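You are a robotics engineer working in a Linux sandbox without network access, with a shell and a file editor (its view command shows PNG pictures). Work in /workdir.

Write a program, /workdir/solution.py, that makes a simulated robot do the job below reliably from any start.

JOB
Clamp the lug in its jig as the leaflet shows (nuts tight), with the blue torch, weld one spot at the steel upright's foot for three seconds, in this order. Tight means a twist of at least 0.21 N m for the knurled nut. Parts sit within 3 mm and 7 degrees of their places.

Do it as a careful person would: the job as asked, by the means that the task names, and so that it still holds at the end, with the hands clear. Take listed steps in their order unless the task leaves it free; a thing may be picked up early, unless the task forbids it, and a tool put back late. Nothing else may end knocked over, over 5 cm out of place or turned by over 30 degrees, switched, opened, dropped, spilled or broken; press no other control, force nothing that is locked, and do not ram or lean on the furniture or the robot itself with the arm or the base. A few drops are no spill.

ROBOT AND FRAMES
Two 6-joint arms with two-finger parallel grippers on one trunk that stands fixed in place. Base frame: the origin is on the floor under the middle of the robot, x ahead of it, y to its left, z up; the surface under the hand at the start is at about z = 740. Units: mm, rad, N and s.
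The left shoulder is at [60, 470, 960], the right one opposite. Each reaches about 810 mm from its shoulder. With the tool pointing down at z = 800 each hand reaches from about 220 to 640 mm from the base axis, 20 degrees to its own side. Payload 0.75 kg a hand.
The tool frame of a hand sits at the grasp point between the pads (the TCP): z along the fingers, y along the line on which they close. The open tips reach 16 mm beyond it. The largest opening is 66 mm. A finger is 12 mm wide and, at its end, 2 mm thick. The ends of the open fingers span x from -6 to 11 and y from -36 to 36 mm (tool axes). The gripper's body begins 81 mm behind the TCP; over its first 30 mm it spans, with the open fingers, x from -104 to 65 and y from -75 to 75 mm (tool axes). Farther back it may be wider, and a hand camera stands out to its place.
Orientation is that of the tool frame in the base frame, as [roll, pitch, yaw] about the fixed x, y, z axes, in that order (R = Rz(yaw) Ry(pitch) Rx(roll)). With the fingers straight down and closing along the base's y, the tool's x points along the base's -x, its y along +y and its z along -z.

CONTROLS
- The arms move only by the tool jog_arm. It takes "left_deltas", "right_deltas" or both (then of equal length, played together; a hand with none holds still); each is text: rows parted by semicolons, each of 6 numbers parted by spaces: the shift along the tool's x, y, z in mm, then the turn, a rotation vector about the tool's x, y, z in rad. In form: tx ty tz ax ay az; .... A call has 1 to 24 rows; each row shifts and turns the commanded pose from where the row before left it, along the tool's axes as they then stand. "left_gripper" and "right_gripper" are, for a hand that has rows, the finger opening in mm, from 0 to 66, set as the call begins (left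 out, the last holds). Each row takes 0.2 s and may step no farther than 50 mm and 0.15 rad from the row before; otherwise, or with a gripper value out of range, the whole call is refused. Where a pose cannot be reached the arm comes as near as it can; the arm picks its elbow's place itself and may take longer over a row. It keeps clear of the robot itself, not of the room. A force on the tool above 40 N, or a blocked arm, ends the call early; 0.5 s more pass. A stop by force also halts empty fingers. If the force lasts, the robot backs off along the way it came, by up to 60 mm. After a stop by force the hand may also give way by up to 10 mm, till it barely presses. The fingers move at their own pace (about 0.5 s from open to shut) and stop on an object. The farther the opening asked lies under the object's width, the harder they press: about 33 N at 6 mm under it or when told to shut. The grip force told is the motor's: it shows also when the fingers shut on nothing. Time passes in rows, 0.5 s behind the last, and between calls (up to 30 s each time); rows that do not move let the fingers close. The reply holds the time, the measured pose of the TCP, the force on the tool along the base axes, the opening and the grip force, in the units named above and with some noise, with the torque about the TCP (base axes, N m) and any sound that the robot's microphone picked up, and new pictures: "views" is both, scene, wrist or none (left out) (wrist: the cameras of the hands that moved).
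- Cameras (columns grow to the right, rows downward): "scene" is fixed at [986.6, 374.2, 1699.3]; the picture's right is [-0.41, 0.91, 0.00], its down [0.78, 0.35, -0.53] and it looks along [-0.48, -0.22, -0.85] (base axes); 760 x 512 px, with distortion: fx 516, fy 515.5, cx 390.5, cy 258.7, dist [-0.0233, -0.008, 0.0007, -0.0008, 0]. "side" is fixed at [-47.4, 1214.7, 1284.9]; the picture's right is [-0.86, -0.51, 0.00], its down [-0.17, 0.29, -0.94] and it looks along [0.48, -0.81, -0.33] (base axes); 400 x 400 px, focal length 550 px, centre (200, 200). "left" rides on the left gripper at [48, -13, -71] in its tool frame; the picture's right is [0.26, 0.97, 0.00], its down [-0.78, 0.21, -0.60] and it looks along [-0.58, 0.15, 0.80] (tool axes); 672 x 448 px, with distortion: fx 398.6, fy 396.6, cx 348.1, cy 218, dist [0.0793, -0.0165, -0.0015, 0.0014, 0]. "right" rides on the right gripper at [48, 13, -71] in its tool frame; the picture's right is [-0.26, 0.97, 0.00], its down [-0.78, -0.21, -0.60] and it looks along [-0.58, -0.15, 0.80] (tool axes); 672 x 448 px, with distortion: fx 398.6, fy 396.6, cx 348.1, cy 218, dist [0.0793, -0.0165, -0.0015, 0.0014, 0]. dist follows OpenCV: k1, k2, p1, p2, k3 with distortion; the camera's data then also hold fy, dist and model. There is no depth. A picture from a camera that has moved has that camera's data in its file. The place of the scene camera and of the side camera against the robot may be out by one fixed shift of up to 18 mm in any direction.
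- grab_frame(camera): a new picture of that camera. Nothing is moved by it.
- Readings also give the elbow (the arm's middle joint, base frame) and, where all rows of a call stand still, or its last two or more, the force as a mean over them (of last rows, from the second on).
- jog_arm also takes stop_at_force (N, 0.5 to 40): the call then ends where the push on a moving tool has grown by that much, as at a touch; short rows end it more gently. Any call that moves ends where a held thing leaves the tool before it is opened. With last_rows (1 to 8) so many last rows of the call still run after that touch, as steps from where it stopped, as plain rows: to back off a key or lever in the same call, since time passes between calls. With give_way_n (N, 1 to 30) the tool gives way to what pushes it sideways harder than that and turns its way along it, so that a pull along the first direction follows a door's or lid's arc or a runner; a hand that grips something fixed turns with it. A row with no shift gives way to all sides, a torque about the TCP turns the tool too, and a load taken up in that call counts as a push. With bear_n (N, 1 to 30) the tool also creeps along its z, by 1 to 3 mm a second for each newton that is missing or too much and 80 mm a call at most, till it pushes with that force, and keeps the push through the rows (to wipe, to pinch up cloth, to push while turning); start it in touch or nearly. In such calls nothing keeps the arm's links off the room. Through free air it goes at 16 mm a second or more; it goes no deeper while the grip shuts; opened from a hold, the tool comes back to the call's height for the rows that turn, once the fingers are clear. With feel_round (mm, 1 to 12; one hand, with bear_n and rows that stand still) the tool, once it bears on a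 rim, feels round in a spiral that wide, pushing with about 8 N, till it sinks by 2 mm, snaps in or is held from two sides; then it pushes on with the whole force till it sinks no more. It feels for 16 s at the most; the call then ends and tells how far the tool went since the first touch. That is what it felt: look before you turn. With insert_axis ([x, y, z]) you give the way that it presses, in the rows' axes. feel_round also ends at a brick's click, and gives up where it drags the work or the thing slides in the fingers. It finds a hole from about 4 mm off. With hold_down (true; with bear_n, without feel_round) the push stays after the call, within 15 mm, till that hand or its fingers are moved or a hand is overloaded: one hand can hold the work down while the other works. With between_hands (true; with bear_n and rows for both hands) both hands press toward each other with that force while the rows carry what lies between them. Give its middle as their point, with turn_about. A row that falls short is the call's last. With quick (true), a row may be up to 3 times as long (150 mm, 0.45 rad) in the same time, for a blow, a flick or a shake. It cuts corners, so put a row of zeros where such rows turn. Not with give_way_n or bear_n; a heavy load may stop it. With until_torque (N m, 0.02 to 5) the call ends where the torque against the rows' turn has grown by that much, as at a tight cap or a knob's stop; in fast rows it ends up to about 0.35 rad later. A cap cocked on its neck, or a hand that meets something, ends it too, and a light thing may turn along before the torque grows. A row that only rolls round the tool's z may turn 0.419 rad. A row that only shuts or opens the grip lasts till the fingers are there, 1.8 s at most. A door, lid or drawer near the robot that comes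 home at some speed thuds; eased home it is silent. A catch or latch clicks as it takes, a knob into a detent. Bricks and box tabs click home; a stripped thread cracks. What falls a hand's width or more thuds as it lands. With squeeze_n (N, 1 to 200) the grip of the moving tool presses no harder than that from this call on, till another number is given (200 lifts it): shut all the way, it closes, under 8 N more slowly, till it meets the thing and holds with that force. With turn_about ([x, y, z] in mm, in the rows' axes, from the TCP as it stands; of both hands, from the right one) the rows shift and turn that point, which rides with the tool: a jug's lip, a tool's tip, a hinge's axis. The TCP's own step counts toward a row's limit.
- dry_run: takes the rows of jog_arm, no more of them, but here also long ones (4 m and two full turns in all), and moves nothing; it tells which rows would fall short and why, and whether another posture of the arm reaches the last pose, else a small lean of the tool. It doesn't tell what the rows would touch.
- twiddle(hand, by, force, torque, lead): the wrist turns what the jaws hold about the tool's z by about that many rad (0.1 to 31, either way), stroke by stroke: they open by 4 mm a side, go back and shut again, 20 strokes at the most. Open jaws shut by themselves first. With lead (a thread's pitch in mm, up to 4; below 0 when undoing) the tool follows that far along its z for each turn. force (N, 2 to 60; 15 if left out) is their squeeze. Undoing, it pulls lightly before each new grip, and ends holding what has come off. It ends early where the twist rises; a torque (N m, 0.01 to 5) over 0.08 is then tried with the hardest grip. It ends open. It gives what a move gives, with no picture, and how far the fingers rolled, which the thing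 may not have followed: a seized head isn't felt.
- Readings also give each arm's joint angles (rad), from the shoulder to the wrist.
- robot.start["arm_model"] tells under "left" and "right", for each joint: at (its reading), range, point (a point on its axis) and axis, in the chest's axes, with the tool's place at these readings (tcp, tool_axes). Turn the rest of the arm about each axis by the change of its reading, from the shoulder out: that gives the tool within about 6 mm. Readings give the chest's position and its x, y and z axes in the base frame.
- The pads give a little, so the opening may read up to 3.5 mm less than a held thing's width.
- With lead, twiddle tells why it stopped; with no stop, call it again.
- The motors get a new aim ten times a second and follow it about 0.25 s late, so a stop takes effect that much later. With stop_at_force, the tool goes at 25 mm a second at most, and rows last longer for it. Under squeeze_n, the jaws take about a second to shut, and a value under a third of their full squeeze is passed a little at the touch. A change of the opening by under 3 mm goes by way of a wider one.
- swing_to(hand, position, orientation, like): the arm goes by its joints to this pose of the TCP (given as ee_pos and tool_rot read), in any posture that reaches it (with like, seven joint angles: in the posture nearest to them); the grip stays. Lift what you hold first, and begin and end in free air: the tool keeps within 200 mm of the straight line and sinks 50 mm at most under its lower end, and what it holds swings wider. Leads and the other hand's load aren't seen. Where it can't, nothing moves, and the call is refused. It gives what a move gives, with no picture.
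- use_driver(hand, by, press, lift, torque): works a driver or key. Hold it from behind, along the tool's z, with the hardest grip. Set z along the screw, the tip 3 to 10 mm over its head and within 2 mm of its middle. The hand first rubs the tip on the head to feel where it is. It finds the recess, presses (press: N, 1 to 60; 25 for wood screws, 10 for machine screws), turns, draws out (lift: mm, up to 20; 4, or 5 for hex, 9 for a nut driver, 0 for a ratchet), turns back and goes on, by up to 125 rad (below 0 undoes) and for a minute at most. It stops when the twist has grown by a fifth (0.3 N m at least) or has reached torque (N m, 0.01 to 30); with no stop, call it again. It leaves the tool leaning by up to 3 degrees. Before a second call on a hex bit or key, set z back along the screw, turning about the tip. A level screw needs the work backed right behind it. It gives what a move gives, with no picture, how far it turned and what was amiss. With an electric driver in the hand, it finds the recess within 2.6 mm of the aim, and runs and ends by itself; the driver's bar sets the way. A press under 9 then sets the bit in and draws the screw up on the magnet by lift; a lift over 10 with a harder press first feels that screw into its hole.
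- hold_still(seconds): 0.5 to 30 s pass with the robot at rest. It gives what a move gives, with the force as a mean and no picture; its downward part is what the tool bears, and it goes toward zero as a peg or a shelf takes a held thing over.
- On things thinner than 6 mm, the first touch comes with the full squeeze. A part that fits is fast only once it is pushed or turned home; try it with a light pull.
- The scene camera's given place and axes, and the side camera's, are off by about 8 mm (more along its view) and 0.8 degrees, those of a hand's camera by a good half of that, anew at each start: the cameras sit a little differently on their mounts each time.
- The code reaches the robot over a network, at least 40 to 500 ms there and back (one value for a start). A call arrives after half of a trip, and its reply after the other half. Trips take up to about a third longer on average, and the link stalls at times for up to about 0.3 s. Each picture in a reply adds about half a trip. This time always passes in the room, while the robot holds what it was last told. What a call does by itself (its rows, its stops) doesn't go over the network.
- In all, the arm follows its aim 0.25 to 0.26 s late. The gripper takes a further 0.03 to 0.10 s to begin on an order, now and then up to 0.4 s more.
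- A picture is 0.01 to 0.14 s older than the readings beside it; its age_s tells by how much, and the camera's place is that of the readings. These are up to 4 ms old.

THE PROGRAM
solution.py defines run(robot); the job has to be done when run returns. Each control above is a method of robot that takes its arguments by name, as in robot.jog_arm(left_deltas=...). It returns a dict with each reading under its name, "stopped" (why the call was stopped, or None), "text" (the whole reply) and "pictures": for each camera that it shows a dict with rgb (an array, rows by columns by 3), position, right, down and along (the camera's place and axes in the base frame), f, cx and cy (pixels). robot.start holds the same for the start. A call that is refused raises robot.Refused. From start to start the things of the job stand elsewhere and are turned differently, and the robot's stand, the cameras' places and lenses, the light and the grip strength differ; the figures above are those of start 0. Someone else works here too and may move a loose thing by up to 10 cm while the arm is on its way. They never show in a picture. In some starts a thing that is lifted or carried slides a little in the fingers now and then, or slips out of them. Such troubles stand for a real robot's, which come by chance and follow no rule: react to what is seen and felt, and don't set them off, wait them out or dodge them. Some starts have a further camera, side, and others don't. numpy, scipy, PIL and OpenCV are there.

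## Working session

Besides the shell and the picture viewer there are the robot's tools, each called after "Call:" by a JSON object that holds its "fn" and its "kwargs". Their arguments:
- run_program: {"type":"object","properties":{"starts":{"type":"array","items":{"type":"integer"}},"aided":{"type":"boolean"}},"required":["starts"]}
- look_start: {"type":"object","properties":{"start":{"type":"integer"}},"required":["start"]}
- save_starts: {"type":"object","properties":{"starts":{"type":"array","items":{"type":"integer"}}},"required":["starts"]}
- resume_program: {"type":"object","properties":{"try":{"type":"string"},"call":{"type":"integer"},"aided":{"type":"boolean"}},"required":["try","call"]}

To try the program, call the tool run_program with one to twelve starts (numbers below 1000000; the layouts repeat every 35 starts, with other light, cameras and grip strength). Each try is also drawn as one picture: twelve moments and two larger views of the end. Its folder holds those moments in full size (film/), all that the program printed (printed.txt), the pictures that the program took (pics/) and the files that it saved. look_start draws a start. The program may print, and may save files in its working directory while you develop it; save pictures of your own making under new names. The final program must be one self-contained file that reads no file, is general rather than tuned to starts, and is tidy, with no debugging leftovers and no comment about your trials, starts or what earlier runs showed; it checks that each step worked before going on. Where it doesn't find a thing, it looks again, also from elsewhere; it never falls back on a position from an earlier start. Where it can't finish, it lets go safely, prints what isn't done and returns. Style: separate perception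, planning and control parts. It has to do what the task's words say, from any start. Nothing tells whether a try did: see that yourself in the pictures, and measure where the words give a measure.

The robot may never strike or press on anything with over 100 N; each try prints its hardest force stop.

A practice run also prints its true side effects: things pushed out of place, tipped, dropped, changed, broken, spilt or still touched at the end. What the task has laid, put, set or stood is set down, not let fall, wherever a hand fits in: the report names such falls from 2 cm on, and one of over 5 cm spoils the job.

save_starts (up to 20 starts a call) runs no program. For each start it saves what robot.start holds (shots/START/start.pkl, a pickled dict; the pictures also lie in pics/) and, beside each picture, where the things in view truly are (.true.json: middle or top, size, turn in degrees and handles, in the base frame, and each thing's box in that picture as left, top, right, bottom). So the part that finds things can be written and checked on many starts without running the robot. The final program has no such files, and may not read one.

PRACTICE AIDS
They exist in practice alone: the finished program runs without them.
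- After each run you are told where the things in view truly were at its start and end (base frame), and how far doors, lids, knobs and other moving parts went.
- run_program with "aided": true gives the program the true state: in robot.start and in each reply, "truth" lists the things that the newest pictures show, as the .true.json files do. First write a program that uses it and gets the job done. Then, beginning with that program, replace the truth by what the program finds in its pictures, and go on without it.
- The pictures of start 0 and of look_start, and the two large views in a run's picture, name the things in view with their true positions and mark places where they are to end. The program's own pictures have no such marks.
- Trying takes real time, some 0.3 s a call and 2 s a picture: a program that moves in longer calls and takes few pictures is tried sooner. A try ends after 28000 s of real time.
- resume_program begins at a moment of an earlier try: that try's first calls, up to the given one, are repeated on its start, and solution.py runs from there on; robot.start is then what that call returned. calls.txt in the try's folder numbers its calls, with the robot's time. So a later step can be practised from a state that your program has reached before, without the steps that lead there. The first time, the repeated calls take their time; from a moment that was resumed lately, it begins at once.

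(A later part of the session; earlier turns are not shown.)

```bash
cd /workdir; cat src/h_arm.py src/z_run.py
```

```text
# ======================================================================================
# Control: one arm
# ======================================================================================

ROW = 0.2  # seconds


class Arm:
    """Moves an arm through true tool poses. It leads each joint by what weight and friction hold it back."""

    PLAY = np.array([3.5, 3, 2, 1.5, 1, 2]) / 1000
    MOST_PLAY = np.array([6, 15, 15, 1.5, 1, 2]) / 1000

    def __init__(self, robot, hand):
        self.robot, self.hand = robot, hand
        self.chain = Chain(robot.start["arm_model"][hand], robot.start["chest position"])
        self.calibration = Calibration(self.chain)
        self.held, self.hold, self.held_gap = None, None, 0.0  # the thing in the fingers, and its pose in the tool frame
        self._note(robot.start)
        self.mount = true_mount(robot.start["pictures"][hand], hand, self.gap)[0]
        self.heading, self.trim, self.play = np.zeros(6), np.zeros(6), self.PLAY.copy()
        self.anchor()

    @property
    def tool(self):
        return self.calibration.tool(self.q)

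    def _note(self, reply):
        position, angles, self.gap, self.force, self.moment = (
            np.array(reply[f"{self.hand}_{name}"]) for name in ("ee_pos", "tool_rot", "finger_gap", "force", "moment"))
        self.q = self.chain.joints(pose(position, Rotation.from_euler("xyz", angles).as_matrix()))
        self.time, self.heard, self.readings = reply["time"], reply.get("heard", ""), reply[f"{self.hand}_joint angles"]
        if self.held:
            self.held.rest_at(self.tool @ self.hold)

    def anchor(self):
        """Rows go on from the last commanded pose. A swing to where the arm stands makes that pose known."""
        self.command, self.wanted, self.heading, self.adrift = self.q.copy(), self.q.copy(), np.zeros(6), True
        command = self.q + self._lag(self.q)
        tool = self.chain.forward(command)
        with contextlib.suppress(self.robot.Refused):
            self._note(self.robot.swing_to(hand=self.hand, position=tool[:3, 3].tolist(), like=self.readings,
                                           orientation=Rotation.from_matrix(tool[:3, :3]).as_euler("xyz").tolist()))
            self.command, self.adrift = command, False
        if self.adrift: note("ADRIFT")  #DBG

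    def view(self):
        picture = self.robot.grab_frame(camera=self.hand)["pictures"][self.hand]
        self.q = self.chain.joints(camera_pose(picture) @ inv(told_mount(self.hand)))
        view = View(picture, Frame(self.tool), self.mount)
        mask_hand(view, self.tool, self.gap, FINGER_HULLS)
        return view

    def _jog(self, commands, opening=None, **options):
        """Send postures as rows; tells why the arm stopped short of the last, if it did."""
        path = [self.command]
        for command in commands:
            distance, angle = apart(*self.chain.forward(np.array([path[-1], command])))
            path += list(np.linspace(path[-1], command, 2 + int(max(distance / 44, angle / 7.5)))[1:])
        poses = self.chain.forward(np.array(path))
        rows = [" ".join(f"{v:.6f}" for v in to_step(inv(a) @ b)) for a, b in itertools.pairwise(poses)]
        if opening is not None:
            options[f"{self.hand}_gripper"] = float(np.clip(opening, 0, OPEN))
        stopped, self.command = None, path[-1]
        while rows and not stopped:
            reply = self.robot.jog_arm(**{f"{self.hand}_deltas": ";".join(rows[:24])}, **options)
            self._note(reply)
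            stopped, rows = reply["stopped"] or "short" in reply["text"] and "fell short", rows[24:]
            if self.heard: note("HEARD", self.heard)  #DBG
        if stopped:
            note("STOP", self.hand, reply["stopped"], [l for l in reply["text"].split("\n") if "short" in l])  #DBG
            self.anchor()
        if self.held and (self.gap < 0.4 * self.held_gap or "left the tool" in (stopped or "")):
            thing, self.held = self.held, None
            raise Trouble(f"the {thing.kind.name} slipped out of the fingers")
        return stopped

    def _lag(self, q):
        outward = np.array([np.cos(q[0]), np.sin(q[0]), 0])
        elbow = 0.017 * np.sin(q[1] + q[2]) + 0.004 * self.chain.forward(q)[:3, 2] @ outward
        sag = np.array([0, 0.013 * np.sin(q[1]) + 0.5 * elbow, elbow, 0, 0, 0])
        return self.trim - sag + self.heading * (self.play + 0.5 * np.abs(sag))

    def _learn(self, start, turned_at):
        """After a long move the miss tells of the joints' sag, after a short one also of their play."""
        miss = self.wanted - self.q
        miss *= 0.7 * (((self.q - turned_at) * self.heading > 0.002) | (miss * self.heading > 0))
        stretch = 1 + np.cos(self.q[2])
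        effect = np.array([[2 * stretch, stretch], [stretch, 1]])  # misses of shoulder and elbow that cancel count less
        miss[1:3] = np.linalg.solve(effect + 0.2 * np.eye(2), effect @ miss[1:3])
        if np.abs(self.wanted - start).max() > 0.1:
            self.trim, self.play = self.trim + miss, 0.8 * self.play + 0.2 * self.PLAY
        else:
            play = (self.play + self.heading * miss / 2).clip(0, self.MOST_PLAY)
            self.trim, self.play = self.trim + miss - self.heading * (play - self.play), play

    def follow(self, postures, free=True, start=None, **options):
        """Pass through postures. A move through free air also teaches how far the joints trail."""
        start = self.q if start is None else start
        commands, turned_at, furthest = [], start.copy(), start.copy()
        for q in postures:
            back = (np.abs(q - furthest) > 0.0012) & (np.sign(q - furthest) != self.heading)
            turned_at[back], self.heading[back] = furthest[back], np.sign(q - furthest)[back]
            furthest = np.where((q - furthest) * self.heading > 0, q, furthest)
            commands.append(q + self._lag(q))
        self.wanted = postures[-1]
        stopped = self._jog(commands + commands[-1:], **options)
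        if REC: REC.log[-1]["ctl"] = dict(hand=self.hand, free=free, held=self.held and self.held.kind.name, **{k: getattr(self, k).copy() for k in "q wanted command heading trim play".split()}, start=start)  #DBG
        if free:
            if stopped or apart(*self.chain.forward(np.array([self.q, self.wanted])))[0] > 25 + 25 * self.adrift:
                raise Trouble(f"the {self.hand} arm was held up")
            if self.adrift:
                self.anchor()
            else:
                self._learn(start, turned_at)
        return stopped

    def swing(self, *stops, **options):
        """Go through postures by the joints."""
        postures = []
        for start, end in itertools.pairwise([self.wanted, *stops]):
            poses = self.chain.forward(np.linspace(start, end, 9))
            way = np.sum([apart(a, b) for a, b in itertools.pairwise(poses)], 0)
            count = int(0.99 + max(*way / [36, 6.5], *np.abs(end - start) / 0.2))
            postures += list(np.linspace(start, end, count + 1)[1:])
        last_but_one = postures[-2] if len(postures) > 1 else self.wanted
        self.follow(postures[:-1] + [0.7 * stops[-1] + 0.3 * last_but_one, stops[-1]], **options)

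    def glide(self, *tools, pace=12.0, **options):
        """Go along straight lines through tool poses, `pace` mm a row."""
        postures, last = [], self.tool
        for tool in tools:
            if self.calibration.margin(tool) < -0.12:
                raise Trouble(f"a pose is out of the {self.hand} arm's reach")
            distance, angle = apart(last, tool)
            count = 1 + int(max(distance / pace, angle / 5))
            postures += [self.calibration.joints(nudged(last, mismatch(last, tool) * k / count))
                         for k in range(1, count + 1)]
            last = tool
        return self.follow(postures, **options)

    def steer(self, sideways, down=0.0):
        """A fine move on from the last one: the wrist, which has the least play, does the sideways part."""
        tool = self.calibration.tool(self.wanted)
        wrist = backed(tool, self.chain.links[2])[:3, 3]
        lever = apply(tool, PAD)[2] - wrist[2]
        swung = pose(wrist) @ from_step([0, 0, 0, -sideways[1] / lever, sideways[0] / lever, 0]) @ pose(-wrist) @ tool
        down = max(0.0, down + (swung - tool)[2, 3])
        postures = [self.calibration.joints(shift(z=-mm) @ swung) for mm in np.linspace(0, down, 2 + int(down / 1.3))]
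        self.follow(postures, free=False, start=self.wanted)

    def settle(self, tool, within):
        for leniency in (1, 1, 1.2, 1.5, 2, 2.5):
            if apart(self.tool @ pose(PAD), tool @ pose(PAD))[0] < within * leniency:
                break
            self.glide(tool, pace=1)

    def grip(self, opening, rows=2, **options):
        self._jog([self.command] * rows, opening, **options)

    def let_go(self):
        self.held = None
        self.grip(self.gap + 14)
        away = backed(self.tool, 35)
        self.glide(away if self.calibration.margin(away) > -0.1 else shift(z=15) @ self.tool, pace=5, free=False)
        self.grip(OPEN, rows=1)




def run(robot):
    job = Job(robot)
    steps = job.steps()
    try:
        job.survey()
        while steps:
            job.persist(steps[0][1])
            steps.pop(0)
    except (Trouble, robot.Refused) as trouble:
        print(f"Stopped: {trouble}. Not done: {'; '.join(name for name, _ in steps)}.")
    finally:
        with contextlib.suppress(Trouble, robot.Refused):
            job.free_hands()
```

```bash
cd /workdir; cat src/g_plan.py
```

```text
# ======================================================================================
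# Planning: hand poses and the room around them
# ======================================================================================

OPEN = 66.0
STANDOFF = 13.0  # from the nozzle to the corner
LEANS = np.array([0, 10, 20, 28, 35, 41, 45, 49, 55, 62, 70, 80, 90])
TABLE_EDGE = -185.0  # its x on the robot's side
MOVE_COST = 1.5  # of taking a thing and setting it down, on top of the strain at both ends


class Trouble(Exception):
    """A step that did not work, or that can't be done."""


def hand_at(heading, lean, flipped):
    """The tool pose that pinches at the origin, its fingers leaning from straight down toward a heading.

    A flipped hand has its camera on the heading's side.
    """
    return rz(heading) @ ry(180 - lean) @ rz(180 * flipped) @ pose(-PAD)


def backed(tools, mm):
    return tools @ shift(z=-mm)


def opening_for(pinch):
    return min(OPEN, pinch.width + 14)


@functools.cache
def grasps_of(kind):
    """The tool's poses on a thing, and the pinch of each."""
    hands = np.array([hand_at(0, lean, flipped) for lean in np.union1d(LEANS, -LEANS) for flipped in (0, 1)])
    return np.vstack([pinch.frame @ hands for pinch in kind.pinches]), np.repeat(kind.pinches, len(hands))


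def hand_points(gap):
    """Points on the outside of a hand, in the tool frame."""
    finger = [np.linspace(FINGER[a], FINGER[b], 5) for a, b in FINGER_LINES[1:2] + FINGER_LINES[3:5]]
    finger += [[(25, 8, -49), (25, 28, -49), (-30, 8, -63), (-30, 30, -63)]]
    half = np.vstack([np.vstack(finger) + [0, gap / 2, 0], HAND_BODY, [(x, 42 + gap / 2, -81) for x in (22, -35)]])
    return np.vstack([half, half * [1, -1, 1]])


def room_at(points, things):
    """How far points are from the nearest of the things, up to 50 mm."""
    room = np.full(points.shape[:-1], 50.0)
    for thing in things:
        near = np.linalg.norm(points - thing.place[:3, 3], axis=-1) < thing.shape.size + 50
        for prism in thing.shape.prisms if near.any() else ():
            room[near] = np.minimum(room[near], prism.distance(apply(inv(thing.place @ prism.place), points[near])))
    return room


def clearance(tools, gap, things):
    """For each tool pose, the room between the hand and the table, the things or the work area's bounds.

    Parts of the hand far from the fingertips count as nearer than they are.
    """
    local = hand_points(gap)
    points = apply_each(tools, local)
    x, y, z = np.moveaxis(points, -1, 0)
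    tips = apply_each(tools, PAD[None])
    far_bound = np.maximum(140, tips[..., 0] + 60 - 0.5 * tips[..., 2].clip(50)) + 0.3 * z
    near_bound = WORK_AREA[0, 0] - (z - 120).clip(0, 100)
    room = np.min([z, room_at(points, things), y - WORK_AREA[0, 1], far_bound - x, x - near_bound], 0)
    return (room - 0.06 * np.linalg.norm((local - PAD)[:, ::2], axis=1)).min(-1)


def arm_balls(arm, postures, gap):
    """Balls (x, y, z, radius) that hold the hand and the forearm, for each posture."""
    finger = np.array([(3, 2, 10, 8), (2, 6, -10, 14), (0, 13, -35, 22), (0, 20, -62, 30)]) + [0, gap / 2, 0, 0]
    half = np.vstack([finger, (-5, 45, -100, 35)])
    local = np.vstack([half, half * [1, -1, 1, 1], (52, 0, -82, 30), (-82, 0, -112, 42)]
                      + [(0, 0, z, 45) for z in (-110, -155, -200)])
    tools, elbows = arm.calibration.limbs(postures)
    hand = apply_each(tools, local[:, :3])
    forearm = hand[..., -1:, :] + (elbows[..., None, :] - hand[..., -1:, :]) * np.linspace(0.2, 1, 5)[:, None]
    centres = np.concatenate([hand, forearm], -2)
    return np.concatenate([centres, np.r_[local[:, 3], [42] * 5][:, None] + 0 * centres[..., :1]], -1)


def room_between(a, b):
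    """The room between two sets of balls."""
    a, b = a[..., :, None, :], b[..., None, :, :]
    return (np.linalg.norm(a[..., :3] - b[..., :3], axis=-1) - a[..., 3] - b[..., 3]).min((-1, -2))


def within_reach(arm, tool):
    """The posture for a tool pose, drawn in toward the shoulder where the elbow would be nearly straight."""
    tools, elbow = arm.calibration.limbs(arm.calibration.rough_joints(tool)[0])
    inward = unit((elbow - backed(tools, arm.chain.links[2])[:3, 3]) * [1, 1, 0])
    postures = arm.calibration.rough_joints(np.array([pose(inward * mm) @ tool for mm in range(0, 200, 5)]))[0]
    return postures[np.argmax((postures[:, 2] > 0.42) & (postures[:, 1] < Chain.LEAN))].clip(Chain.LOW, Chain.HIGH)


def rest_posture(arm):
    """Drawn back before its own shoulder, out of the other arm's way."""
    return np.array([0.0, -0.12, 2.0, 0.0, 1.26, np.clip(arm.wanted[5], -2.6, 2.6)])


def eye_poses(arm, target, elevations, distances, things=(), floor=TALLEST):
    """Tool poses from which an arm's camera sees a point: the poses, their postures and the joints' margins."""
    tools = []
    for azimuth, elevation, distance, flipped in itertools.product(range(0, 360, 15), elevations, distances, (0, 1)):
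        tool = hand_at(azimuth + 180, 90 - elevation + (22 if flipped else -22), flipped)
        tool[:3, 3] = target + apply(rz(azimuth) @ ry(-elevation), (distance, 0, 0)) - tool[:3, :3] @ arm.mount[:3, 3]
        tools.append(tool)
    postures, margins = arm.calibration.rough_joints(tools := np.array(tools))
    good = (margins > 0.12) & (apply_each(tools, hand_points(OPEN))[..., 2].min(1) > floor)
    good[good] = clearance(tools[good], OPEN, things) > 20
    return tools[good], postures[good], margins[good]


# ======================================================================================
# Planning: the steps of the job
# ======================================================================================

@dataclass
class Move:
    """One arm takes a thing with a grasp (the tool's pose on it) and sets it down at a goal."""
    cost: float
    arm: object = None
    thing: Thing = None
    grasp: np.ndarray = None
    pinch: Pinch = None  # without one the thing is held askew, and may turn in the fingers
    goal: np.ndarray = None
    final: bool = False


def best(moves):
    return min(moves, key=lambda move: move.cost, default=Move(np.inf))


def strain(arm, tools, rise):
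    """How hard it is for an arm to work at each tool pose, to come down on it from `rise`, and to see what it does."""
    margin = arm.calibration.margin(tools)
    near = tools[margin > 0]
    margin[margin > 0] = arm.calibration.margin(near, backed(near, 35), shift(z=rise) @ near)
    level_gaze = 1 + tools[..., 2, :3] @ arm.mount[:3, 2]
    return np.where(margin > 0, 0.1 / (margin.clip(0, 0.3) + 0.02) + 0.25 * level_gaze + abs(tools[..., 2, 1]), np.inf)


def cheapest_way(strains, costs):
    """The way of a thing from place 0 to place 1, given the strain of each grasp (columns) at each place (rows).

    Gives its cost, its places and its first grasp.
    """
    left = np.where(np.arange(len(strains)) == 1, 0, np.inf)
    for _ in range(5):
        onward = strains + left[:, None]
        totals = strains + onward.min(0) + costs
        left = np.minimum(left, totals.min(1))
    way = [0]
    while way[-1] != 1 and left[0] < np.inf:
        way.append(onward[:, totals[way[-1]].argmin()].argmin())
    return left[0], way, totals[0].argmin()


class Planner:
    def __init__(self, bench, arms):
        self.bench, self.arms = bench, arms

    def route(self, arm, end):
        """The postures on an arm's way to another: up, over the things, and down."""
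        ends = arm.calibration.limbs(np.array([arm.wanted, end]))[0]
        local = hand_points(OPEN)
        if arm.held:
            local = np.vstack([local, apply(arm.hold, arm.held.shape.corners)])
        lowest = apply_each(ends, local)[..., 2].min(1)
        for height in range(70, 260, 20):
            stops = [within_reach(arm, shift(z=height - low) @ tool) if low < height else q
                     for low, tool, q in zip(lowest, ends, (arm.wanted, end))]
            points = apply_each(arm.calibration.limbs(np.linspace(*stops, 20))[0], local)
            if np.all(points[..., 2] > self.bench.skyline(points, arm.held) + 30):
                break
        return stops + [end]

    def overlook(self, arm, target, distance):
        """A posture from which the arm looks down on a point as steeply as it can, if there is one."""
        tools, postures, margins = eye_poses(arm, target, (88, 75, 62, 50), (distance,))
        steepness = (apply_each(tools, arm.mount[None, :3, 3])[:, 0, 2] - target[2]) / distance
        scores = steepness + 0.3 * margins.clip(0, 0.3) - 0.04 * np.abs(postures - arm.q).sum(1)
        return postures[scores.argmax()] if len(scores) else None

    def around(self, arm, thing):
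        """Three postures from which the arm sees a thing from different sides, the steepest last."""
        tools, postures, _ = eye_poses(arm, thing.middle, (80, 60, 42), (170, 210, 260), self.bench.things, 50)
        if not len(tools):
            return []
        cameras = apply_each(tools, arm.mount[None, :3, 3])[:, 0]
        hidden = [any(t.hides(camera, thing.middle[None]) for t in self.bench.besides(thing)) for camera in cameras]
        ways, costs = unit(cameras - thing.middle), np.linalg.norm(cameras - thing.middle, axis=1) / 400 + hidden
        chosen = [np.argmin(costs - ways[:, 2])]
        for _ in range(2):
            chosen.append(np.argmin(costs + (ways @ ways[chosen].T).max(1)))
        return postures[chosen[::-1]]

    def front_view(self, arm, whim):
        """A posture from which the arm sees the upright with both gussets before it."""
        tools, postures, _ = eye_poses(arm, CORNER + [0, 10, 15], (35, 45, 55), (190, 220), self.bench.things, 80)
        ways = unit(apply_each(tools, arm.mount[None, :3, 3])[:, 0] - CORNER)
        return postures[np.argmax(ways @ unit([-0.6, 1, 1]) + CHANCE.uniform(0, whim, len(ways)))]

    def lesson(self, arm):
        """The posture from which a sighting of the jig would teach the arm's calibration most."""
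        sure = bool(arm.calibration.sightings)
        _, postures, margins = eye_poses(arm, (0, 0, JIG_TOP), (80, 68, 56, 45), (230, 260) if sure else (300,))
        postures = postures[margins > min(0.25, np.median(margins))]
        doubts = np.array([arm.calibration.doubt(q) for q in postures]) @ [1, 3] * sure
        return postures[np.argmax(np.log(doubts + 1) - 0.12 * np.abs(postures - arm.q).sum(1))]

    def viewpoint(self, helper, worker, tools, gap, target, side):
        """A posture from which the helper sees `target`, a thing, while the worker takes the poses `tools`.

        It should look along `side`, as the worker's own camera can't.
        """
        things = self.bench.besides(worker.held) + [target]
        points = apply(target.place, target.shape.edges[::1 + len(target.shape.edges) // 60, :3] * [1, 1, 0.6])
        middle = CORNER if target.kind is TORCH else target.place[:3, 3]
        eyes, postures, margins = eye_poses(helper, middle, (25, 38, 52), (190, 240, 300), things, 0)
        busy = arm_balls(worker, worker.calibration.rough_joints(np.array(tools))[0], gap).reshape(-1, 4)
        cameras = apply_each(eyes, helper.mount[None, :3, 3])[:, 0]
        distances = np.linalg.norm(cameras - middle, axis=1)
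        scores = (0.5 + np.abs(unit(cameras - middle) @ side)) * (190 / distances) * (0.7 + margins.clip(0, 0.3))
        options = []
        for k in np.argsort(-scores):
            if len(options) < 25 and room_between(arm_balls(helper, postures[k], OPEN), busy) > 25:
                stops = [helper.wanted] + self.route(helper, postures[k])
                way = np.vstack([np.linspace(a, b, 6) for a, b in itertools.pairwise(stops)])
                if room_between(arm_balls(helper, way, OPEN), busy).min() > 20:
                    free = hand_blocks(cameras[k], points - cameras[k], tools[0], gap, HAND_HULLS) > 1
                    for thing in self.bench.besides(worker.held):
                        free &= ~thing.hides(cameras[k], points)
                    options.append((scores[k] * free.mean() ** 2, k))
        return postures[max(options)[1]] if options else None

    def _strains(self, kind, places, things=None, tilt=0.1):
        """For each place, twin, arm and grasp, the strain; with `things`, also that of a tight fit between them."""
        grasps, pinches = grasps_of(kind)
        tools = (places[:, None] @ np.array(kind.twins))[:, :, None] @ grasps
        apt = (tools[..., 2, 2] < -0.4) & (abs(tools[..., 2, 1]) < tilt)
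        strains = np.full(apt.shape + (2,), np.inf, np.float32)
        strains[apt] = np.stack([strain(arm, tools[apt], kind.entry + 25) for arm in self.arms], -1)
        for pinch in kind.pinches if things else ():
            apt = np.isfinite(strains.min(-1)) & (pinches == pinch)
            room = np.min([clearance(backed(tools[apt], mm), gap, things)
                           for mm, gap in ((0, pinch.width), (0, opening_for(pinch)), (25, opening_for(pinch)))], 0)
            strains[apt] += np.where(room > 0, 0.15 * (2.5 - room).clip(0), np.inf)[:, None]
        return np.concatenate([strains[..., 0], strains[..., 1]], -1)

    def _free_spots(self, thing, rests):
        """Poses in which a thing could rest on the table beside the jig."""
        cells = np.moveaxis(np.mgrid[-400:400:4, -400:400:4, 8:60:20], 0, -1)
        free = (room_at(cells, self.bench.besides(thing)) > 9).all(-1) & (cells[..., 0, 0] > TABLE_EDGE + 10)
        spots = pose(CHANCE.uniform((-140, -200, 0), (80, 300, 0), (20000, 3))) @ rz(CHANCE.uniform(0, 360, 20000))
        spots = spots @ CHANCE.choice(np.array([thing.shape.resting(rest) for rest in rests]), len(spots))
        for point in itertools.product(*np.linspace(thing.shape.corners.min(0), thing.shape.corners.max(0), 6).T):
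            spots = spots[free[tuple(np.round(apply_each(spots, np.array([point]))[:, 0, :2].T / 4 + 100).astype(int))]]
        return spots[:int(2000 * len(rests) / len(thing.kind.twins) ** 0.6)]

    def _first_move(self, thing, seat, spots, whim):
        """The first move of the cheapest way to the seat, which may lead over the spots."""
        kind, others = thing.kind, self.bench.besides(thing)
        (grasps, pinches), places = grasps_of(kind), np.array([thing.place, seat, *spots])
        checked = {0: self._strains(kind, places[:1], others, 0.7)[0],
                   1: self._strains(kind, seat @ rz([0, -40] if kind is NUT else [0]), others).max(0) * 2}
        strains = np.vstack([self._strains(kind, places[k:k + 50]).min(1) for k in range(0, len(places), 50)])
        costs = np.tile([pinch.cost for pinch in pinches], 2) + MOVE_COST + CHANCE.uniform(0, whim, 2 * len(grasps))
        while True:
            strains[list(checked)] = [row.min(0) for row in checked.values()]
            cost, way, choice = cheapest_way(strains, costs)
            if cost == np.inf or len(checked) > 300:
                return Move(np.inf)
            if set(way) <= set(checked):
                break
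            checked |= {k: self._strains(kind, places[k:k + 1], others)[0] for k in way if k not in checked}
        here, there = (kind.twins[checked[k][:, choice].argmin()] for k in way[:2])
        side, k = divmod(choice, len(grasps))
        return Move(cost, self.arms[side], thing, here @ grasps[k], pinches[k], places[way[1]] @ there @ inv(here),
                    way[1] == 1)

    def put_aside(self, arm, thing, grasp):
        """The move that sets a thing down nearby, the same way up, where it is easy to take again."""
        rests = [rest @ twin for rest in thing.kind.rests for twin in thing.kind.twins]
        spots = self._free_spots(thing, [max(rests, key=lambda rest: rest[2, :3] @ thing.place[2, :3])])[:600]
        costs = strain(arm, spots @ grasp, 40) + np.linalg.norm(spots[:, :3, 3] - thing.place[:3, 3], axis=1) / 500
        costs[clearance(shift(z=3) @ spots @ grasp, OPEN, self.bench.besides(thing)) < 0] = np.inf
        costs += [self._strains(thing.kind, spot @ rz([-30, 30])).min((1, 2)).mean().clip(0, 9) if cost < np.inf else 0
                  for spot, cost in zip(spots, costs)]
        return Move(costs.min(), arm, thing, grasp, None, spots[costs.argmin()])

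    def _tug(self, arm, thing, whim):
        """A move that brings a thing nearer which no hand can take squarely."""
        skews, leans, flips = np.array(list(itertools.product(range(-40, 41, 5), [*LEANS, *-LEANS], (0, 1)))).T
        grasps = np.array([pinch.frame @ hand_at(skews, leans, flips) for pinch in thing.kind.pinches if pinch.width < 35])
        costs = strain(arm, thing.place @ grasps, 40) + abs(skews) / 25 + CHANCE.uniform(0, whim, grasps.shape[:2])
        costs += np.linalg.norm(apply_each(grasps, PAD[None])[..., 0, :] - thing.shape.middle, axis=-1) / 15
        costs[clearance(thing.place @ grasps, OPEN, self.bench.besides(thing)) < 0] = np.inf
        move = self.put_aside(arm, thing, grasps.reshape(-1, 4, 4)[costs.argmin()])
        move.cost += costs.min()
        return move

    def next_move(self, things, seat, whim):
        """How to bring one of the things to the seat, or else to a spot from where that is easier.

        Up to `whim` is added at random to the cost of each grasp, so that one that failed isn't tried for ever.
        """
        kind = things[0].kind
        move = best(self._first_move(thing, seat, [], whim) for thing in things)
        for rests, bearable in ((kind.rests[:1], 6), (kind.rests, 16)):
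            if move.cost > bearable:
                move = best([move] + [self._first_move(t, seat, self._free_spots(t, rests), whim) for t in things])
        if move.cost == np.inf and kind is CLAMP:
            move = best(self._tug(arm, thing, whim) for thing in things for arm in self.arms)
        if move.cost == np.inf:
            raise Trouble(f"no hand can bring the {kind.name} to its seat")
        return move

    def strokes(self, nut):
        """The arm, and the hand's poses on the nut, for the longest clockwise stroke."""
        options, headings = [], np.arange(360, -360, -6)
        for arm, lean, flipped in itertools.product(self.arms, LEANS[LEANS < 60], (0, 1)):
            grasps = shift(z=8) @ hand_at(headings, lean, flipped)
            tools = shift(*nut.place[:2, 3], PLATE_TOP + 12) @ grasps
            postures, margins = arm.calibration.rough_joints(tools)
            good = (margins > 0.07) & (np.abs(postures - np.roll(postures, 1, 0)).max(1) < 0.4)
            good &= clearance(tools, opening_for(NUT.pinches[0]), self.bench.besides(nut)) > 1.5
            for run in np.split(np.arange(len(headings)), np.flatnonzero(~good)):
                spare = max(0, len(run) - 26) // 2
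                options.append((min(len(run) - 2, 24) * (1 - lean / 110), arm, grasps[run[1 + spare:len(run) - spare]]))
        score, arm, grasps = max(options, key=lambda option: option[0])
        if score < 1:
            raise Trouble("no hand can turn the nut")
        return arm, grasps

    def weld(self, torch, whim):
        """The move that aims the torch at the corner, and the other hand's pose on the torch's trigger."""
        pinch, = TORCH.pinches
        holds = np.array([pinch.frame @ hand_at(0, lean, flipped) for lean in (0, 15, 30) for flipped in (0, 1)])
        squeezes = np.array([shift(4, 0, 1) @ rz(heading) @ rx(90) @ hand_at(0, 90, flipped)
                             for heading in (-115, -100, -85, -70) for flipped in (0, 1)])
        others, options = self.bench.besides(torch), []
        for yaw, pitch, roll in itertools.product(range(30, 151, 10), (0, 10, 20), range(-50, 51, 10)):
            place = pose(CORNER) @ rz(yaw) @ ry(pitch) @ rx(roll) @ pose(-apply(NOZZLE, (0, 0, STANDOFF)))
            aim = (place @ NOZZLE)[:3, 2]
            askew = 0.4 * abs(aim[0]) + 0.01 * abs(bearing(aim[1:]) + 45)
            for holder, other in itertools.permutations(self.arms) if askew < 0.3 else ():
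                reach = np.minimum(holder.calibration.margin(place @ holds, torch.place @ holds)[:, None],
                                   other.calibration.margin(place @ squeezes, backed(place @ squeezes, 70)))
                if reach.max() > 0:
                    balls = [arm_balls(arm, arm.calibration.rough_joints(place @ grasps)[0], gap)
                             for arm, grasps, gap in ((holder, holds, pinch.width), (other, squeezes, OPEN))]
                    room = np.minimum(room_between(balls[0][:, None], balls[1][None]) / 14,
                                      clearance(place @ squeezes, OPEN, others) / 25)
                    ease = np.minimum(reach / 0.25, room).clip(None, 1)
                    costs = np.where(ease > 0.2, 1 - ease + askew + 0.1 * squeezes[:, 0, 0], np.inf)
                    i, j = np.unravel_index(costs.argmin(), costs.shape)
                    options.append((Move(costs[i, j] + CHANCE.uniform(0, whim), holder, torch, holds[i], pinch, place), squeezes[j]))
        if best(move for move, _ in options).cost == np.inf:
            raise Trouble("the hands can't work the torch at the corner")
        return min(options, key=lambda option: option[0].cost)


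def sweep(side):
    """Points that cover the work area, those on one side (the sign of y) first."""
    half = [(-20, 190), (-20, 430), (-130, 480), (-130, 300), (-130, 130), (120, 130), (120, 300), (120, 480)]
    return [(x, y * side) for x, y in half] + [(0, 0)] + [(x, -y * side) for x, y in half]


def sweep_from(point):
    """A point, others around it, and then the whole work area."""
    return [point[:2], *circle(*point[:2], 150, 4), *sorted(sweep(1), key=lambda xy: np.linalg.norm(xy - point[:2]))]
```

```bash
cd /workdir; cat src/e_model.py src/f_bench.py
```

```text
# ======================================================================================
# Perception: where an arm truly is
# ======================================================================================

class Chain:
    """An arm's kinematics, for one posture or an array of them.

    The joints are: the waist's bearing, the upper arm's lean from the vertical, the elbow's bend,
    the forearm's roll, the wrist's bend and the tool's roll.
    """

    LOW = np.array([-2.0, -0.6, 0.30, -1.9, 0.22, -3.0])
    HIGH = np.array([2.0, 1.44, 2.6, 1.9, 2.15, 3.0])
    LEAN = 1.40  # the upper arm leans no farther; what it lacks to HIGH is made up by canting the hand
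    OUTERMOST = np.array([(0, 75, -81), (0, -75, -81), (65, 0, -81), (-104, 0, -110), (0, 0, -200)], float)
    TRUNK_X = 192.0  # the robot keeps these points of its hands ahead of this

    def __init__(self, model, chest):
        points = np.array([model["point"][k] for k in (1, 3, 5)] + [model["tcp"]])
        self.shoulder = points[0] + np.round(chest)
        self.links = np.linalg.norm(np.diff(points, axis=0), axis=1)

    def forward(self, q):
        forearm = turns(2, q[..., 0]) @ turns(1, q[..., 1] + q[..., 2])
        parts = (turns(2, q[..., 0]) @ turns(1, q[..., 1]), forearm,
                 forearm @ turns(2, q[..., 3]) @ turns(1, q[..., 4]) @ turns(2, q[..., 5]))
        T = np.zeros(q.shape[:-1] + (4, 4))
        T[..., :3, :3], T[..., 3, 3] = parts[2], 1
        T[..., :3, 3] = self.shoulder + sum(R[..., 2] * length for R, length in zip(parts, self.links))
        return T

    def joints(self, T):
        """The posture for a tool pose; for one out of reach the elbow comes out nearly straight."""
        upper, fore, hand = self.links
        x, y, z = np.moveaxis(T[..., :3, 3] - T[..., :3, 2] * hand - self.shoulder, -1, 0)
        waist = np.arctan2(y, x)
        elbow = np.arccos(np.clip((x * x + y * y + z * z - upper ** 2 - fore ** 2) / (2 * upper * fore), -1, 0.99))
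        lean = np.arctan2(np.hypot(x, y), z) - np.arctan2(fore * np.sin(elbow), upper + fore * np.cos(elbow))
        M = np.swapaxes(turns(2, waist) @ turns(1, lean + elbow), -1, -2) @ T[..., :3, :3]
        return np.stack([waist, lean, elbow, np.arctan2(M[..., 1, 2], M[..., 0, 2]),
                         np.arccos(M[..., 2, 2].clip(-1, 1)), np.arctan2(M[..., 2, 1], -M[..., 2, 0])], -1)

    def elbow(self, q):
        return self.shoulder + (turns(2, q[..., 0]) @ turns(1, q[..., 1]))[..., 2] * self.links[0]

    def margin(self, q):
        """How far (rad) a posture is from the nearest limit; the hand's room before the trunk counts as one."""
        x, _, z = np.moveaxis(apply_each(self.forward(q), self.OUTERMOST), -1, 0)
        room = (x - self.TRUNK_X + (z - 850).clip(0, 20)).min(-1)
        return np.minimum(np.minimum(q - self.LOW, self.HIGH - q).min(-1), room / 100)


def mismatch(A, B):
    """The shift and the turn, along the base's axes, that lead from poses A to poses B."""
    spin = Rotation.from_matrix(B[..., :3, :3] @ np.swapaxes(A[..., :3, :3], -1, -2)).as_rotvec()
    return np.concatenate([B[..., :3, 3] - A[..., :3, 3], spin], -1)


def nudged(T, step):
    return pose(T[:3, 3] + step[:3], Rotation.from_rotvec(step[3:]).as_matrix() @ T[:3, :3])


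class Calibration:
    """Learns from sightings of the jig where the tool is at given readings.

    Its terms are the joints' offsets, the sag of shoulder and elbow, a shift and a turn of the base, and a shift
    of the tool. What they leave unexplained is spread smoothly over nearby postures.
    """

    PRIOR = np.r_[np.radians([1.5, 1.0, 1.2, 3.0, 1.8, 2.2, 0.3, 0.3]), 11, 11, 0.7, 2, 0.5, 0.5, 0.7]
    REST = spread(0.7, 0.2)
    SMOOTH = np.array([0.6, 0.4, 0.6, 0.8, 0.7, 1.5])
    MEMORY = 60

    def __init__(self, chain):
        self.chain, self.terms, self.sightings = chain, np.zeros(len(self.PRIOR)), []
        self.origin = np.array([450.0, 0.0, 740.0])  # the world's origin in the base frame, until the jig is found

    def _base(self, terms):
        return rz(terms[11]) @ pose(terms[8:11] - self.origin)

    def _offsets(self, q, terms):
        sag = np.zeros_like(q)
        sag[..., 1], sag[..., 2] = terms[6] * np.sin(q[..., 1]), terms[7] * np.sin(q[..., 1] + q[..., 2])
        return terms[:6] + sag

    def _model(self, q, terms):
        return self._base(terms) @ self.chain.forward(q + self._offsets(q, terms)) @ pose(terms[12:])

    def _slopes(self, q):
        now = self._model(q, self.terms)
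        return np.stack([mismatch(now, self._model(q, self.terms + d)).ravel() * 100
                         for d in np.diag(self.PRIOR) / 100], -1)

    def _kinship(self, a, b):
        near = np.exp(-0.5 * (((a[:, None] - b[None]) / self.SMOOTH) ** 2).sum(-1))
        return np.kron(near, np.diag(self.REST ** 2))

    def add(self, q, tool, covariance):
        self.sightings.append((q, tool, 4 * covariance + np.diag(spread(0.15, 0.04) ** 2)))
        if len(self.sightings) > self.MEMORY:
            distances = [np.abs((s[0] - q) / self.SMOOTH).sum() for s in self.sightings[:-1]]
            del self.sightings[int(np.argmin(distances))]
        self.postures, tools, noises = map(np.array, zip(*self.sightings))
        rest = self._kinship(self.postures, self.postures) + block_diag(*noises)
        for _ in range(2):
            self.slopes = self._slopes(self.postures)
            self.factor = cho_factor(self.slopes @ self.slopes.T + rest)
            misses = mismatch(self._model(self.postures, self.terms), tools).ravel()
            self.pull = cho_solve(self.factor, misses + self.slopes @ (self.terms / self.PRIOR))
            self.terms = self.PRIOR * (self.slopes.T @ self.pull)

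    def _rest(self, q):
        return self._kinship(q[None], self.postures) @ self.pull if self.sightings else np.zeros(6)

    def tool(self, q):
        return nudged(self._model(q, self.terms), self._rest(q))

    def limbs(self, q):
        """The tool's poses and the elbow's places for an array of postures."""
        return self._model(q, self.terms), apply(self._base(self.terms), self.chain.elbow(q + self.terms[:6]))

    def doubt(self, q):
        """How far (mm, degrees) the tool may be from where it is thought to be."""
        slopes = self._slopes(q)
        covariance = slopes @ slopes.T + np.diag(self.REST ** 2)
        if self.sightings:
            link = slopes @ self.slopes.T + self._kinship(q[None], self.postures)
            covariance -= link @ cho_solve(self.factor, link.T)
        doubts = np.sqrt(np.diag(covariance))
        return doubts[:3].max(), np.degrees(doubts[3:].max())

    def rough_joints(self, tools):
        """The readings for tool poses, within a millimetre or two, and their margins."""
        true = self.chain.joints(inv(self._base(self.terms)) @ tools @ pose(-self.terms[12:]))
        q = true - self._offsets(true - self.terms[:6], self.terms)
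        return q, np.minimum(self.chain.margin(q), true[..., 2] - Chain.LOW[2])

    def joints(self, tool):
        """The readings for one tool pose. At the end of its reach the hand is canted about the fingertips."""
        tool = nudged(tool, -self._rest(self.rough_joints(tool)[0]))
        pivot, cants = pose(apply(tool, PAD)) @ rz(bearing(tool[:3, 1])), np.linspace(-8, 8, 65)
        postures = self.rough_joints(pivot @ ry(cants) @ inv(pivot) @ tool)[0]
        return postures[np.argmin(postures[:, 1].clip(Chain.LEAN) + 0.003 * abs(cants))]

    def margin(self, *tools):
        return np.min([self.rough_joints(tool)[1] for tool in tools], 0)


# ======================================================================================
# Perception: the things on the table
# ======================================================================================

WORK_AREA = np.array([[-280.0, -630.0], [290.0, 620.0]])
TALLEST = 125.0  # no thing in the work area reaches this high
SEEN, SURE = 0.45, 0.58  # the share of its edges that a thing has to show where it is expected, and elsewhere


class Thing(Body):
    """A thing whose frame rides on a second one: the fingertips, or a level frame that a set of things shares."""

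    def __init__(self, kind, base, local=np.eye(4)):
        super().__init__(kind.shape, Frame(local, None, base))
        self.kind = kind

    @property
    def place(self):
        return self.frame.world

    @property
    def middle(self):
        return apply(self.place, self.shape.middle)

    def rest_at(self, place):
        base = pose(apply(place, self.shape.middle))
        self.frame = Frame(inv(base) @ place, None, Frame(base))

    def sits_on(self, seat):
        """Whether it is in its place on the jig; a nut may still be at the top of its stud."""
        limits = spread([2, 2, 7.5], [5, 5, 8]) if self.kind is NUT else spread(2, 5)
        return any(np.all(abs(to_step(inv(seat) @ self.place @ twin)) < limits) for twin in self.kind.twins)


def new_set(kind):
    base = Frame(np.eye(4))
    return [Thing(member, base, local) for member, local in SETS[kind]]


def scatter(points, attitudes, blur, count):
    """Random poses: near one of the points, in one of the attitudes, and turned any way about the vertical."""
    places = CHANCE.choice(points, count) + CHANCE.normal(0, 1, (count, 3)) * blur
    return pose(places) @ rz(CHANCE.uniform(0, 360, count)) @ CHANCE.choice(np.array(attitudes), count)


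def shown(fit, body=None, view=None, points=15, least=SEEN):
    share, count = fit.support(body, view)
    return share > least and count > points


def evidence(fit):
    share, count = fit.support()
    return (share - 0.4) * count ** 0.5


class Bench:
    """What is known of the jig and of the things around it."""

    def __init__(self):
        self.jig = Thing(JIG, Frame(np.eye(4)))
        self.things = [self.jig]
        self.fixed = [self.jig]
        self.surveyed = False

    def loose(self, kind):
        return [t for t in self.things if t.kind is kind and t not in self.fixed]

    def fix(self, thing, seat):
        thing.rest_at(shift(*(thing.place - seat)[:2, 3].clip(-0.3, 0.3)) @ seat)
        self.fixed.append(thing)

    def besides(self, *things):
        return [t for t in self.things if t not in things]

    def set_of(self, thing):
        return [t for t in self.things if t.frame.parent is thing.frame.parent]

    def skyline(self, points, held):
        """How high the things near each point may reach."""
        heights = np.full(points.shape[:-1], 0.0 if self.surveyed else TALLEST)
        for thing in self.besides(held):
            near = np.linalg.norm(points[..., :2] - thing.place[:2, 3], axis=-1) < 1.3 * thing.shape.size + 30
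            heights[near] = heights[near].clip(apply(thing.place, thing.shape.corners)[:, 2].max())
        return heights

    def _with_hiders(self, things):
        return things + [Body(t.shape, t.frame, 0) for t in self.besides(*things)
                         if any(apart(t.place, other.place)[0] < t.shape.size + 110 for other in things)]

    def find_jig(self, view):
        """Where the tool that took a view is in the jig's frame, if the view shows the jig."""
        ahead = pose(view.at_height([view.centre * [1, 0.6]], 0)[0])
        place = hunt([view], JIG.shape, ahead @ from_step(step_grid([170, 170, 0, 0, 0, 18], [10, 10, 1, 1, 1, 4.5])))[0]
        view.frame = Frame(inv(place) @ view.frame.world, spread([40, 40, 15], 5))
        search([view], [self.jig], view.frame, step_grid([6, 6, 18, 0, 0, 3], [2, 2, 3, 1, 1, 1]), 6)
        fit = Fit([view], [self.jig], (16, 12, 8, 6, 4, 3))
        show(fit, "find_jig"); note("find_jig", "%.2f %d" % fit.support())  #DBG
        return view.frame.world if shown(fit, points=120, least=SURE) else None

    def _clues(self, view, kind, height):
        """Places on the table worth a closer look: patches of a kind's colour or, for bare steel, edges."""
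        mask = view.tinted(kind.tint) if kind.tint else view.edge_maps(2).max(0) > 0.35
        mask = (mask & (view.sight == View.FAR)).astype(np.uint8)
        for known in self.things:
            corners = apply(known.place, known.shape.corners + 3 * unit(known.shape.corners - known.shape.middle))
            if known.kind is kind and view.depths(corners).min() > 20:
                cv2.fillConvexPoly(mask, cv2.convexHull(view.project(corners).astype(np.int32)), 0)
        if not mask.any():
            return np.zeros((0, 3))
        if kind.tint:
            _, _, stats, centres = cv2.connectedComponentsWithStats(mask)
            points = view.at_height(centres[1:], height)
            extents = np.sqrt(stats[1:, cv2.CC_STAT_AREA]) * view.depths(points) / view.focal[0] / kind.shape.radius
            points = points[(extents > 0.3) & (extents < 2.5)]
        else:
            points = view.at_height(np.argwhere(mask)[:, ::-1], height)
        near = np.linalg.norm(points - view.camera[:3, 3], axis=1) < 340 + 3 * kind.shape.radius
        return points[near & np.all(points[:, :2] == points[:, :2].clip(*WORK_AREA), 1)] * [1, 1, 0]

    def _choose(self, views, members, places, level):
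        """Put a set of things where its first one, at one of the places, fits the views best. Gives that fit."""
        first, base, options = members[0], members[0].frame.parent, []
        rivals = [t for t in self.besides(first) if t.kind is first.kind]
        for place in [*places, None]:
            place = max(options, key=lambda option: option[0])[1] if place is None else place
            if len(members) == 1:
                first.rest_at(place)
                base = first.frame.parent
            base.local = base.expected = place @ inv(first.frame.local)
            base.sigma = spread([20, 20, 3], [0.5, 0.5, 20]) if level else spread(20, 20)
            for view in views[:-1]:
                view.frame = Frame(view.frame.expected, spread(1.5, 0.3))
            fit = Fit(views, self._with_hiders(members), (8, 5, 3))
            options.append((evidence(fit) - 100 * any(np.linalg.norm(t.middle - first.middle) < 12 for t in rivals), place))
            base.sigma, base.expected = None, base.local
        show(fit, first.kind.name); note("choose", first.kind.name, six(first.place), ["%.2f %d" % fit.support(None, v) for v in views], np.array([o[0] for o in options[:-1]]).round(1), versus(first))  #DBG
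        return fit

    def spot(self, view, members, fallen):
        """Look for a set of things, or for one that may lie any way up. Tells whether it was found."""
        kind = members[0].kind
        attitudes = [kind.shape.resting(rest) for rest in kind.rests] if fallen else [SETS[kind][0][1]]
        clues = self._clues(view, kind, apply(attitudes[0], kind.shape.middle)[2] + 5)
        if not len(clues):
            return False
        blur = [min(25, 0.3 * kind.shape.radius)] * 2 + [6 * fallen]
        guesses = scatter(clues + [0, 0, 6 * fallen], attitudes, blur, 12000 if kind.tint else 50000)
        fit = self._choose([view], members, hunt([view], kind.shape, guesses, not fallen), not fallen)
        points = apply(members[0].place, kind.shape.edges[:, :3])
        in_sight = view.shows(view.project(points), view.depths(points)).mean()
        return in_sight > 0.55 and shown(fit, members[0]) and shown(fit, least=SURE)

    def examine(self, views, thing):
        """Measure, from several sides, how a thing lies that may be in any attitude. Tells whether it is there."""
        shape = thing.shape
        attitudes = from_step(CHANCE.normal(0, 0.2, (200, 6)))[:, None] @ np.array(thing.kind.rests)
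        guesses = scatter([thing.middle], attitudes.reshape(-1, 4, 4) @ pose(-shape.middle), [4, 4, 7], 15000)
        fit = self._choose(views, [thing], [thing.place, *hunt(views, shape, guesses, False)], False)
        return shown(fit, least=SURE) and all(shown(fit, view=view, points=0) for view in views[-2:])

    def refit_hold(self, views, arm):
        """Find a thing that has slid or turned far in the fingers."""
        steps = step_grid([16, 0, 16, 0, 100, 0], [2, 1, 2, 1, 5, 1])
        guesses = views[arm].frame.world @ pose(PAD) @ from_step(steps) @ pose(-PAD) @ arm.hold
        views = {other: view for other, view in views.items() if other is not arm} | {arm: views[arm]}
        places = hunt(views.values(), arm.held.shape, guesses, False)
        if shown(self._choose(list(views.values()), [arm.held], [arm.held.place, *places], False)):
            arm.hold = inv(views[arm].frame.world) @ arm.held.place

    def locate(self, view, thing, span, least=SEEN):
        """Measure a resting thing anew, as the arm that took the view finds it. Tells whether it is there."""
        members, base = self.set_of(thing), thing.frame.parent
        bodies, before = self._with_hiders(members), (thing.frame, base.local, thing.frame.local)
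        is_round = thing.kind is NUT and abs(thing.place[2, 2]) > 0.95
        twist = 0 if is_round else span * 35 / max(t.shape.radius for t in members)
        base.sigma = spread([20, 20, 2.5], [0.5, 0.5, 0.05 + 3 * twist])
        steps = step_grid([span, span, 3, 0, 0, twist], [span / 8, span / 8, 3, 1, 1, twist / 4 + 0.01])
        search([view], bodies, base, steps, 5)
        if len(members) > 1 and thing.kind is not BOARD:
            thing.frame.sigma = spread([2, 1, 0.3], 0.7)
        fit = Fit([view], bodies, (8, 6, 4, 3))
        base.sigma = thing.frame.sigma = None
        show(fit, thing.kind.name); note("locate", thing.kind.name, six(thing.place), "moved", deg(mismatch(before[1] @ before[2], thing.place)), "%.2f %d" % fit.support(thing), "%.2f %d" % fit.support(), versus(thing))  #DBG
        if thing.kind in (CLAMP, PLATE) and len(members) == 1:  # only their holes tell their ends apart
            fit = self._choose([view], members, [thing.place, thing.place @ rz(180)], True)
        if shown(fit, thing) and shown(fit, least=least):
            return True
        thing.frame, base.local, thing.frame.local = before
        return False

    def confirm(self, views, thing, seat):
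        """Measure a thing that should rest on a seat. Tells whether it does."""
        fit = self.watch(views, self.fixed, thing)
        note("SET", thing.kind.name, thing.sits_on(seat), "%.2f %d" % fit.support(thing), deg(mismatch(seat, thing.place)))  #DBG
        return shown(fit, thing) and thing.sits_on(seat)

    @staticmethod
    def glow(view):
        """How bright the reddest spot at the corner is."""
        u, v = view.project(CORNER[None])[0]
        rows, columns = np.ogrid[:view.sight.shape[0], :view.sight.shape[1]]
        near = np.hypot(columns - u, rows - v) < 14 * view.focal[0] / view.depths(CORNER)
        red, _, blue = np.moveaxis(cv2.GaussianBlur(view.rgb, (0, 0), 1).astype(float), -1, 0)
        return (near * (red > 1.15 * blue) * red).max()

    def watch(self, views, anchors, unsure=None, learn=True):
        """Place the arms' cameras by things at rest, and with them what the hands hold and one thing that may have moved.

        `views` maps arms to their views. With `learn`, sightings of the jig go into the arms' calibration.
        """
        held = [arm.held for arm in views if arm.held]
        for arm, view in views.items():
            if arm.held:
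                arm.held.frame = Frame(pose(-PAD) @ arm.hold, None, Frame(pose(PAD), None, view.frame))
        bodies = self._with_hiders(anchors + held + [unsure] * (unsure is not None))
        for arm, view in views.items():
            mm, degrees = arm.calibration.doubt(arm.q)
            view.frame.sigma = spread(1.5 * mm + 0.7, 1.5 * degrees + 0.15)
            if mm > 2.5 or degrees > 0.7:
                spans = np.repeat([min(12, 3 * mm), min(10, 3 * degrees)], 3)
                search([view], bodies, view.frame, step_grid(spans, np.maximum(spans / [1, 1, 1, 6, 6, 3], 1)), 12, anchors)
            search([view], bodies, view.frame, step_grid([3, 3, 4, 1.5, 1.5, 2], [1.5, 1.5, 2, 0.75, 0.75, 1]), 4, anchors)
        slips = [(thing.frame.parent, spread([3, 0.4, 3], [1, 8, 1]), step_grid([6, 0, 6, 0, 14, 0], [1, 1, 1, 1, 2, 1]))
                 for thing in held]
        if unsure:
            slips.append((unsure.frame, spread([2, 2, 6], [2, 2, 0.1 if unsure.kind is NUT else 4]),
                          step_grid([3, 3, 10, 0, 0, 0], [1] * 6)))
        for frame, sigma, steps in slips:
            frame.sigma = sigma
            search(views.values(), bodies, frame, steps, 4, held + [unsure] * (unsure is not None))
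        fit = Fit(list(views.values()), bodies, (8, 6, 4, 3))
        for arm, view in views.items():
            tool = view.frame.world
            if learn and shown(fit, self.jig, view, 60) and shown(fit, None, view):
                axes = np.kron(np.eye(2), tool[:3, :3])
                arm.calibration.add(arm.q, tool, axes @ view.frame.covariance @ axes.T)
            if arm.held:
                arm.hold = inv(tool) @ arm.held.place
            note("watch", arm.hand, "moved", deg(mismatch(view.frame.expected, tool)), ["%.2f %d" % fit.support(t, view) for t in [anchors[0], None] + held + [unsure] * (unsure is not None)], "F", arm.force)  #DBG
        for t in held + [unsure] * (unsure is not None): note("   ", t.kind.name, six(t.place), "slip", six(inv(t.frame.parent.expected) @ t.frame.parent.local), versus(t))  #DBG
        show(fit, "watch")  #DBG
        for frame in [view.frame for view in views.values()] + [slip[0] for slip in slips]:
            frame.sigma = None
        return fit
```

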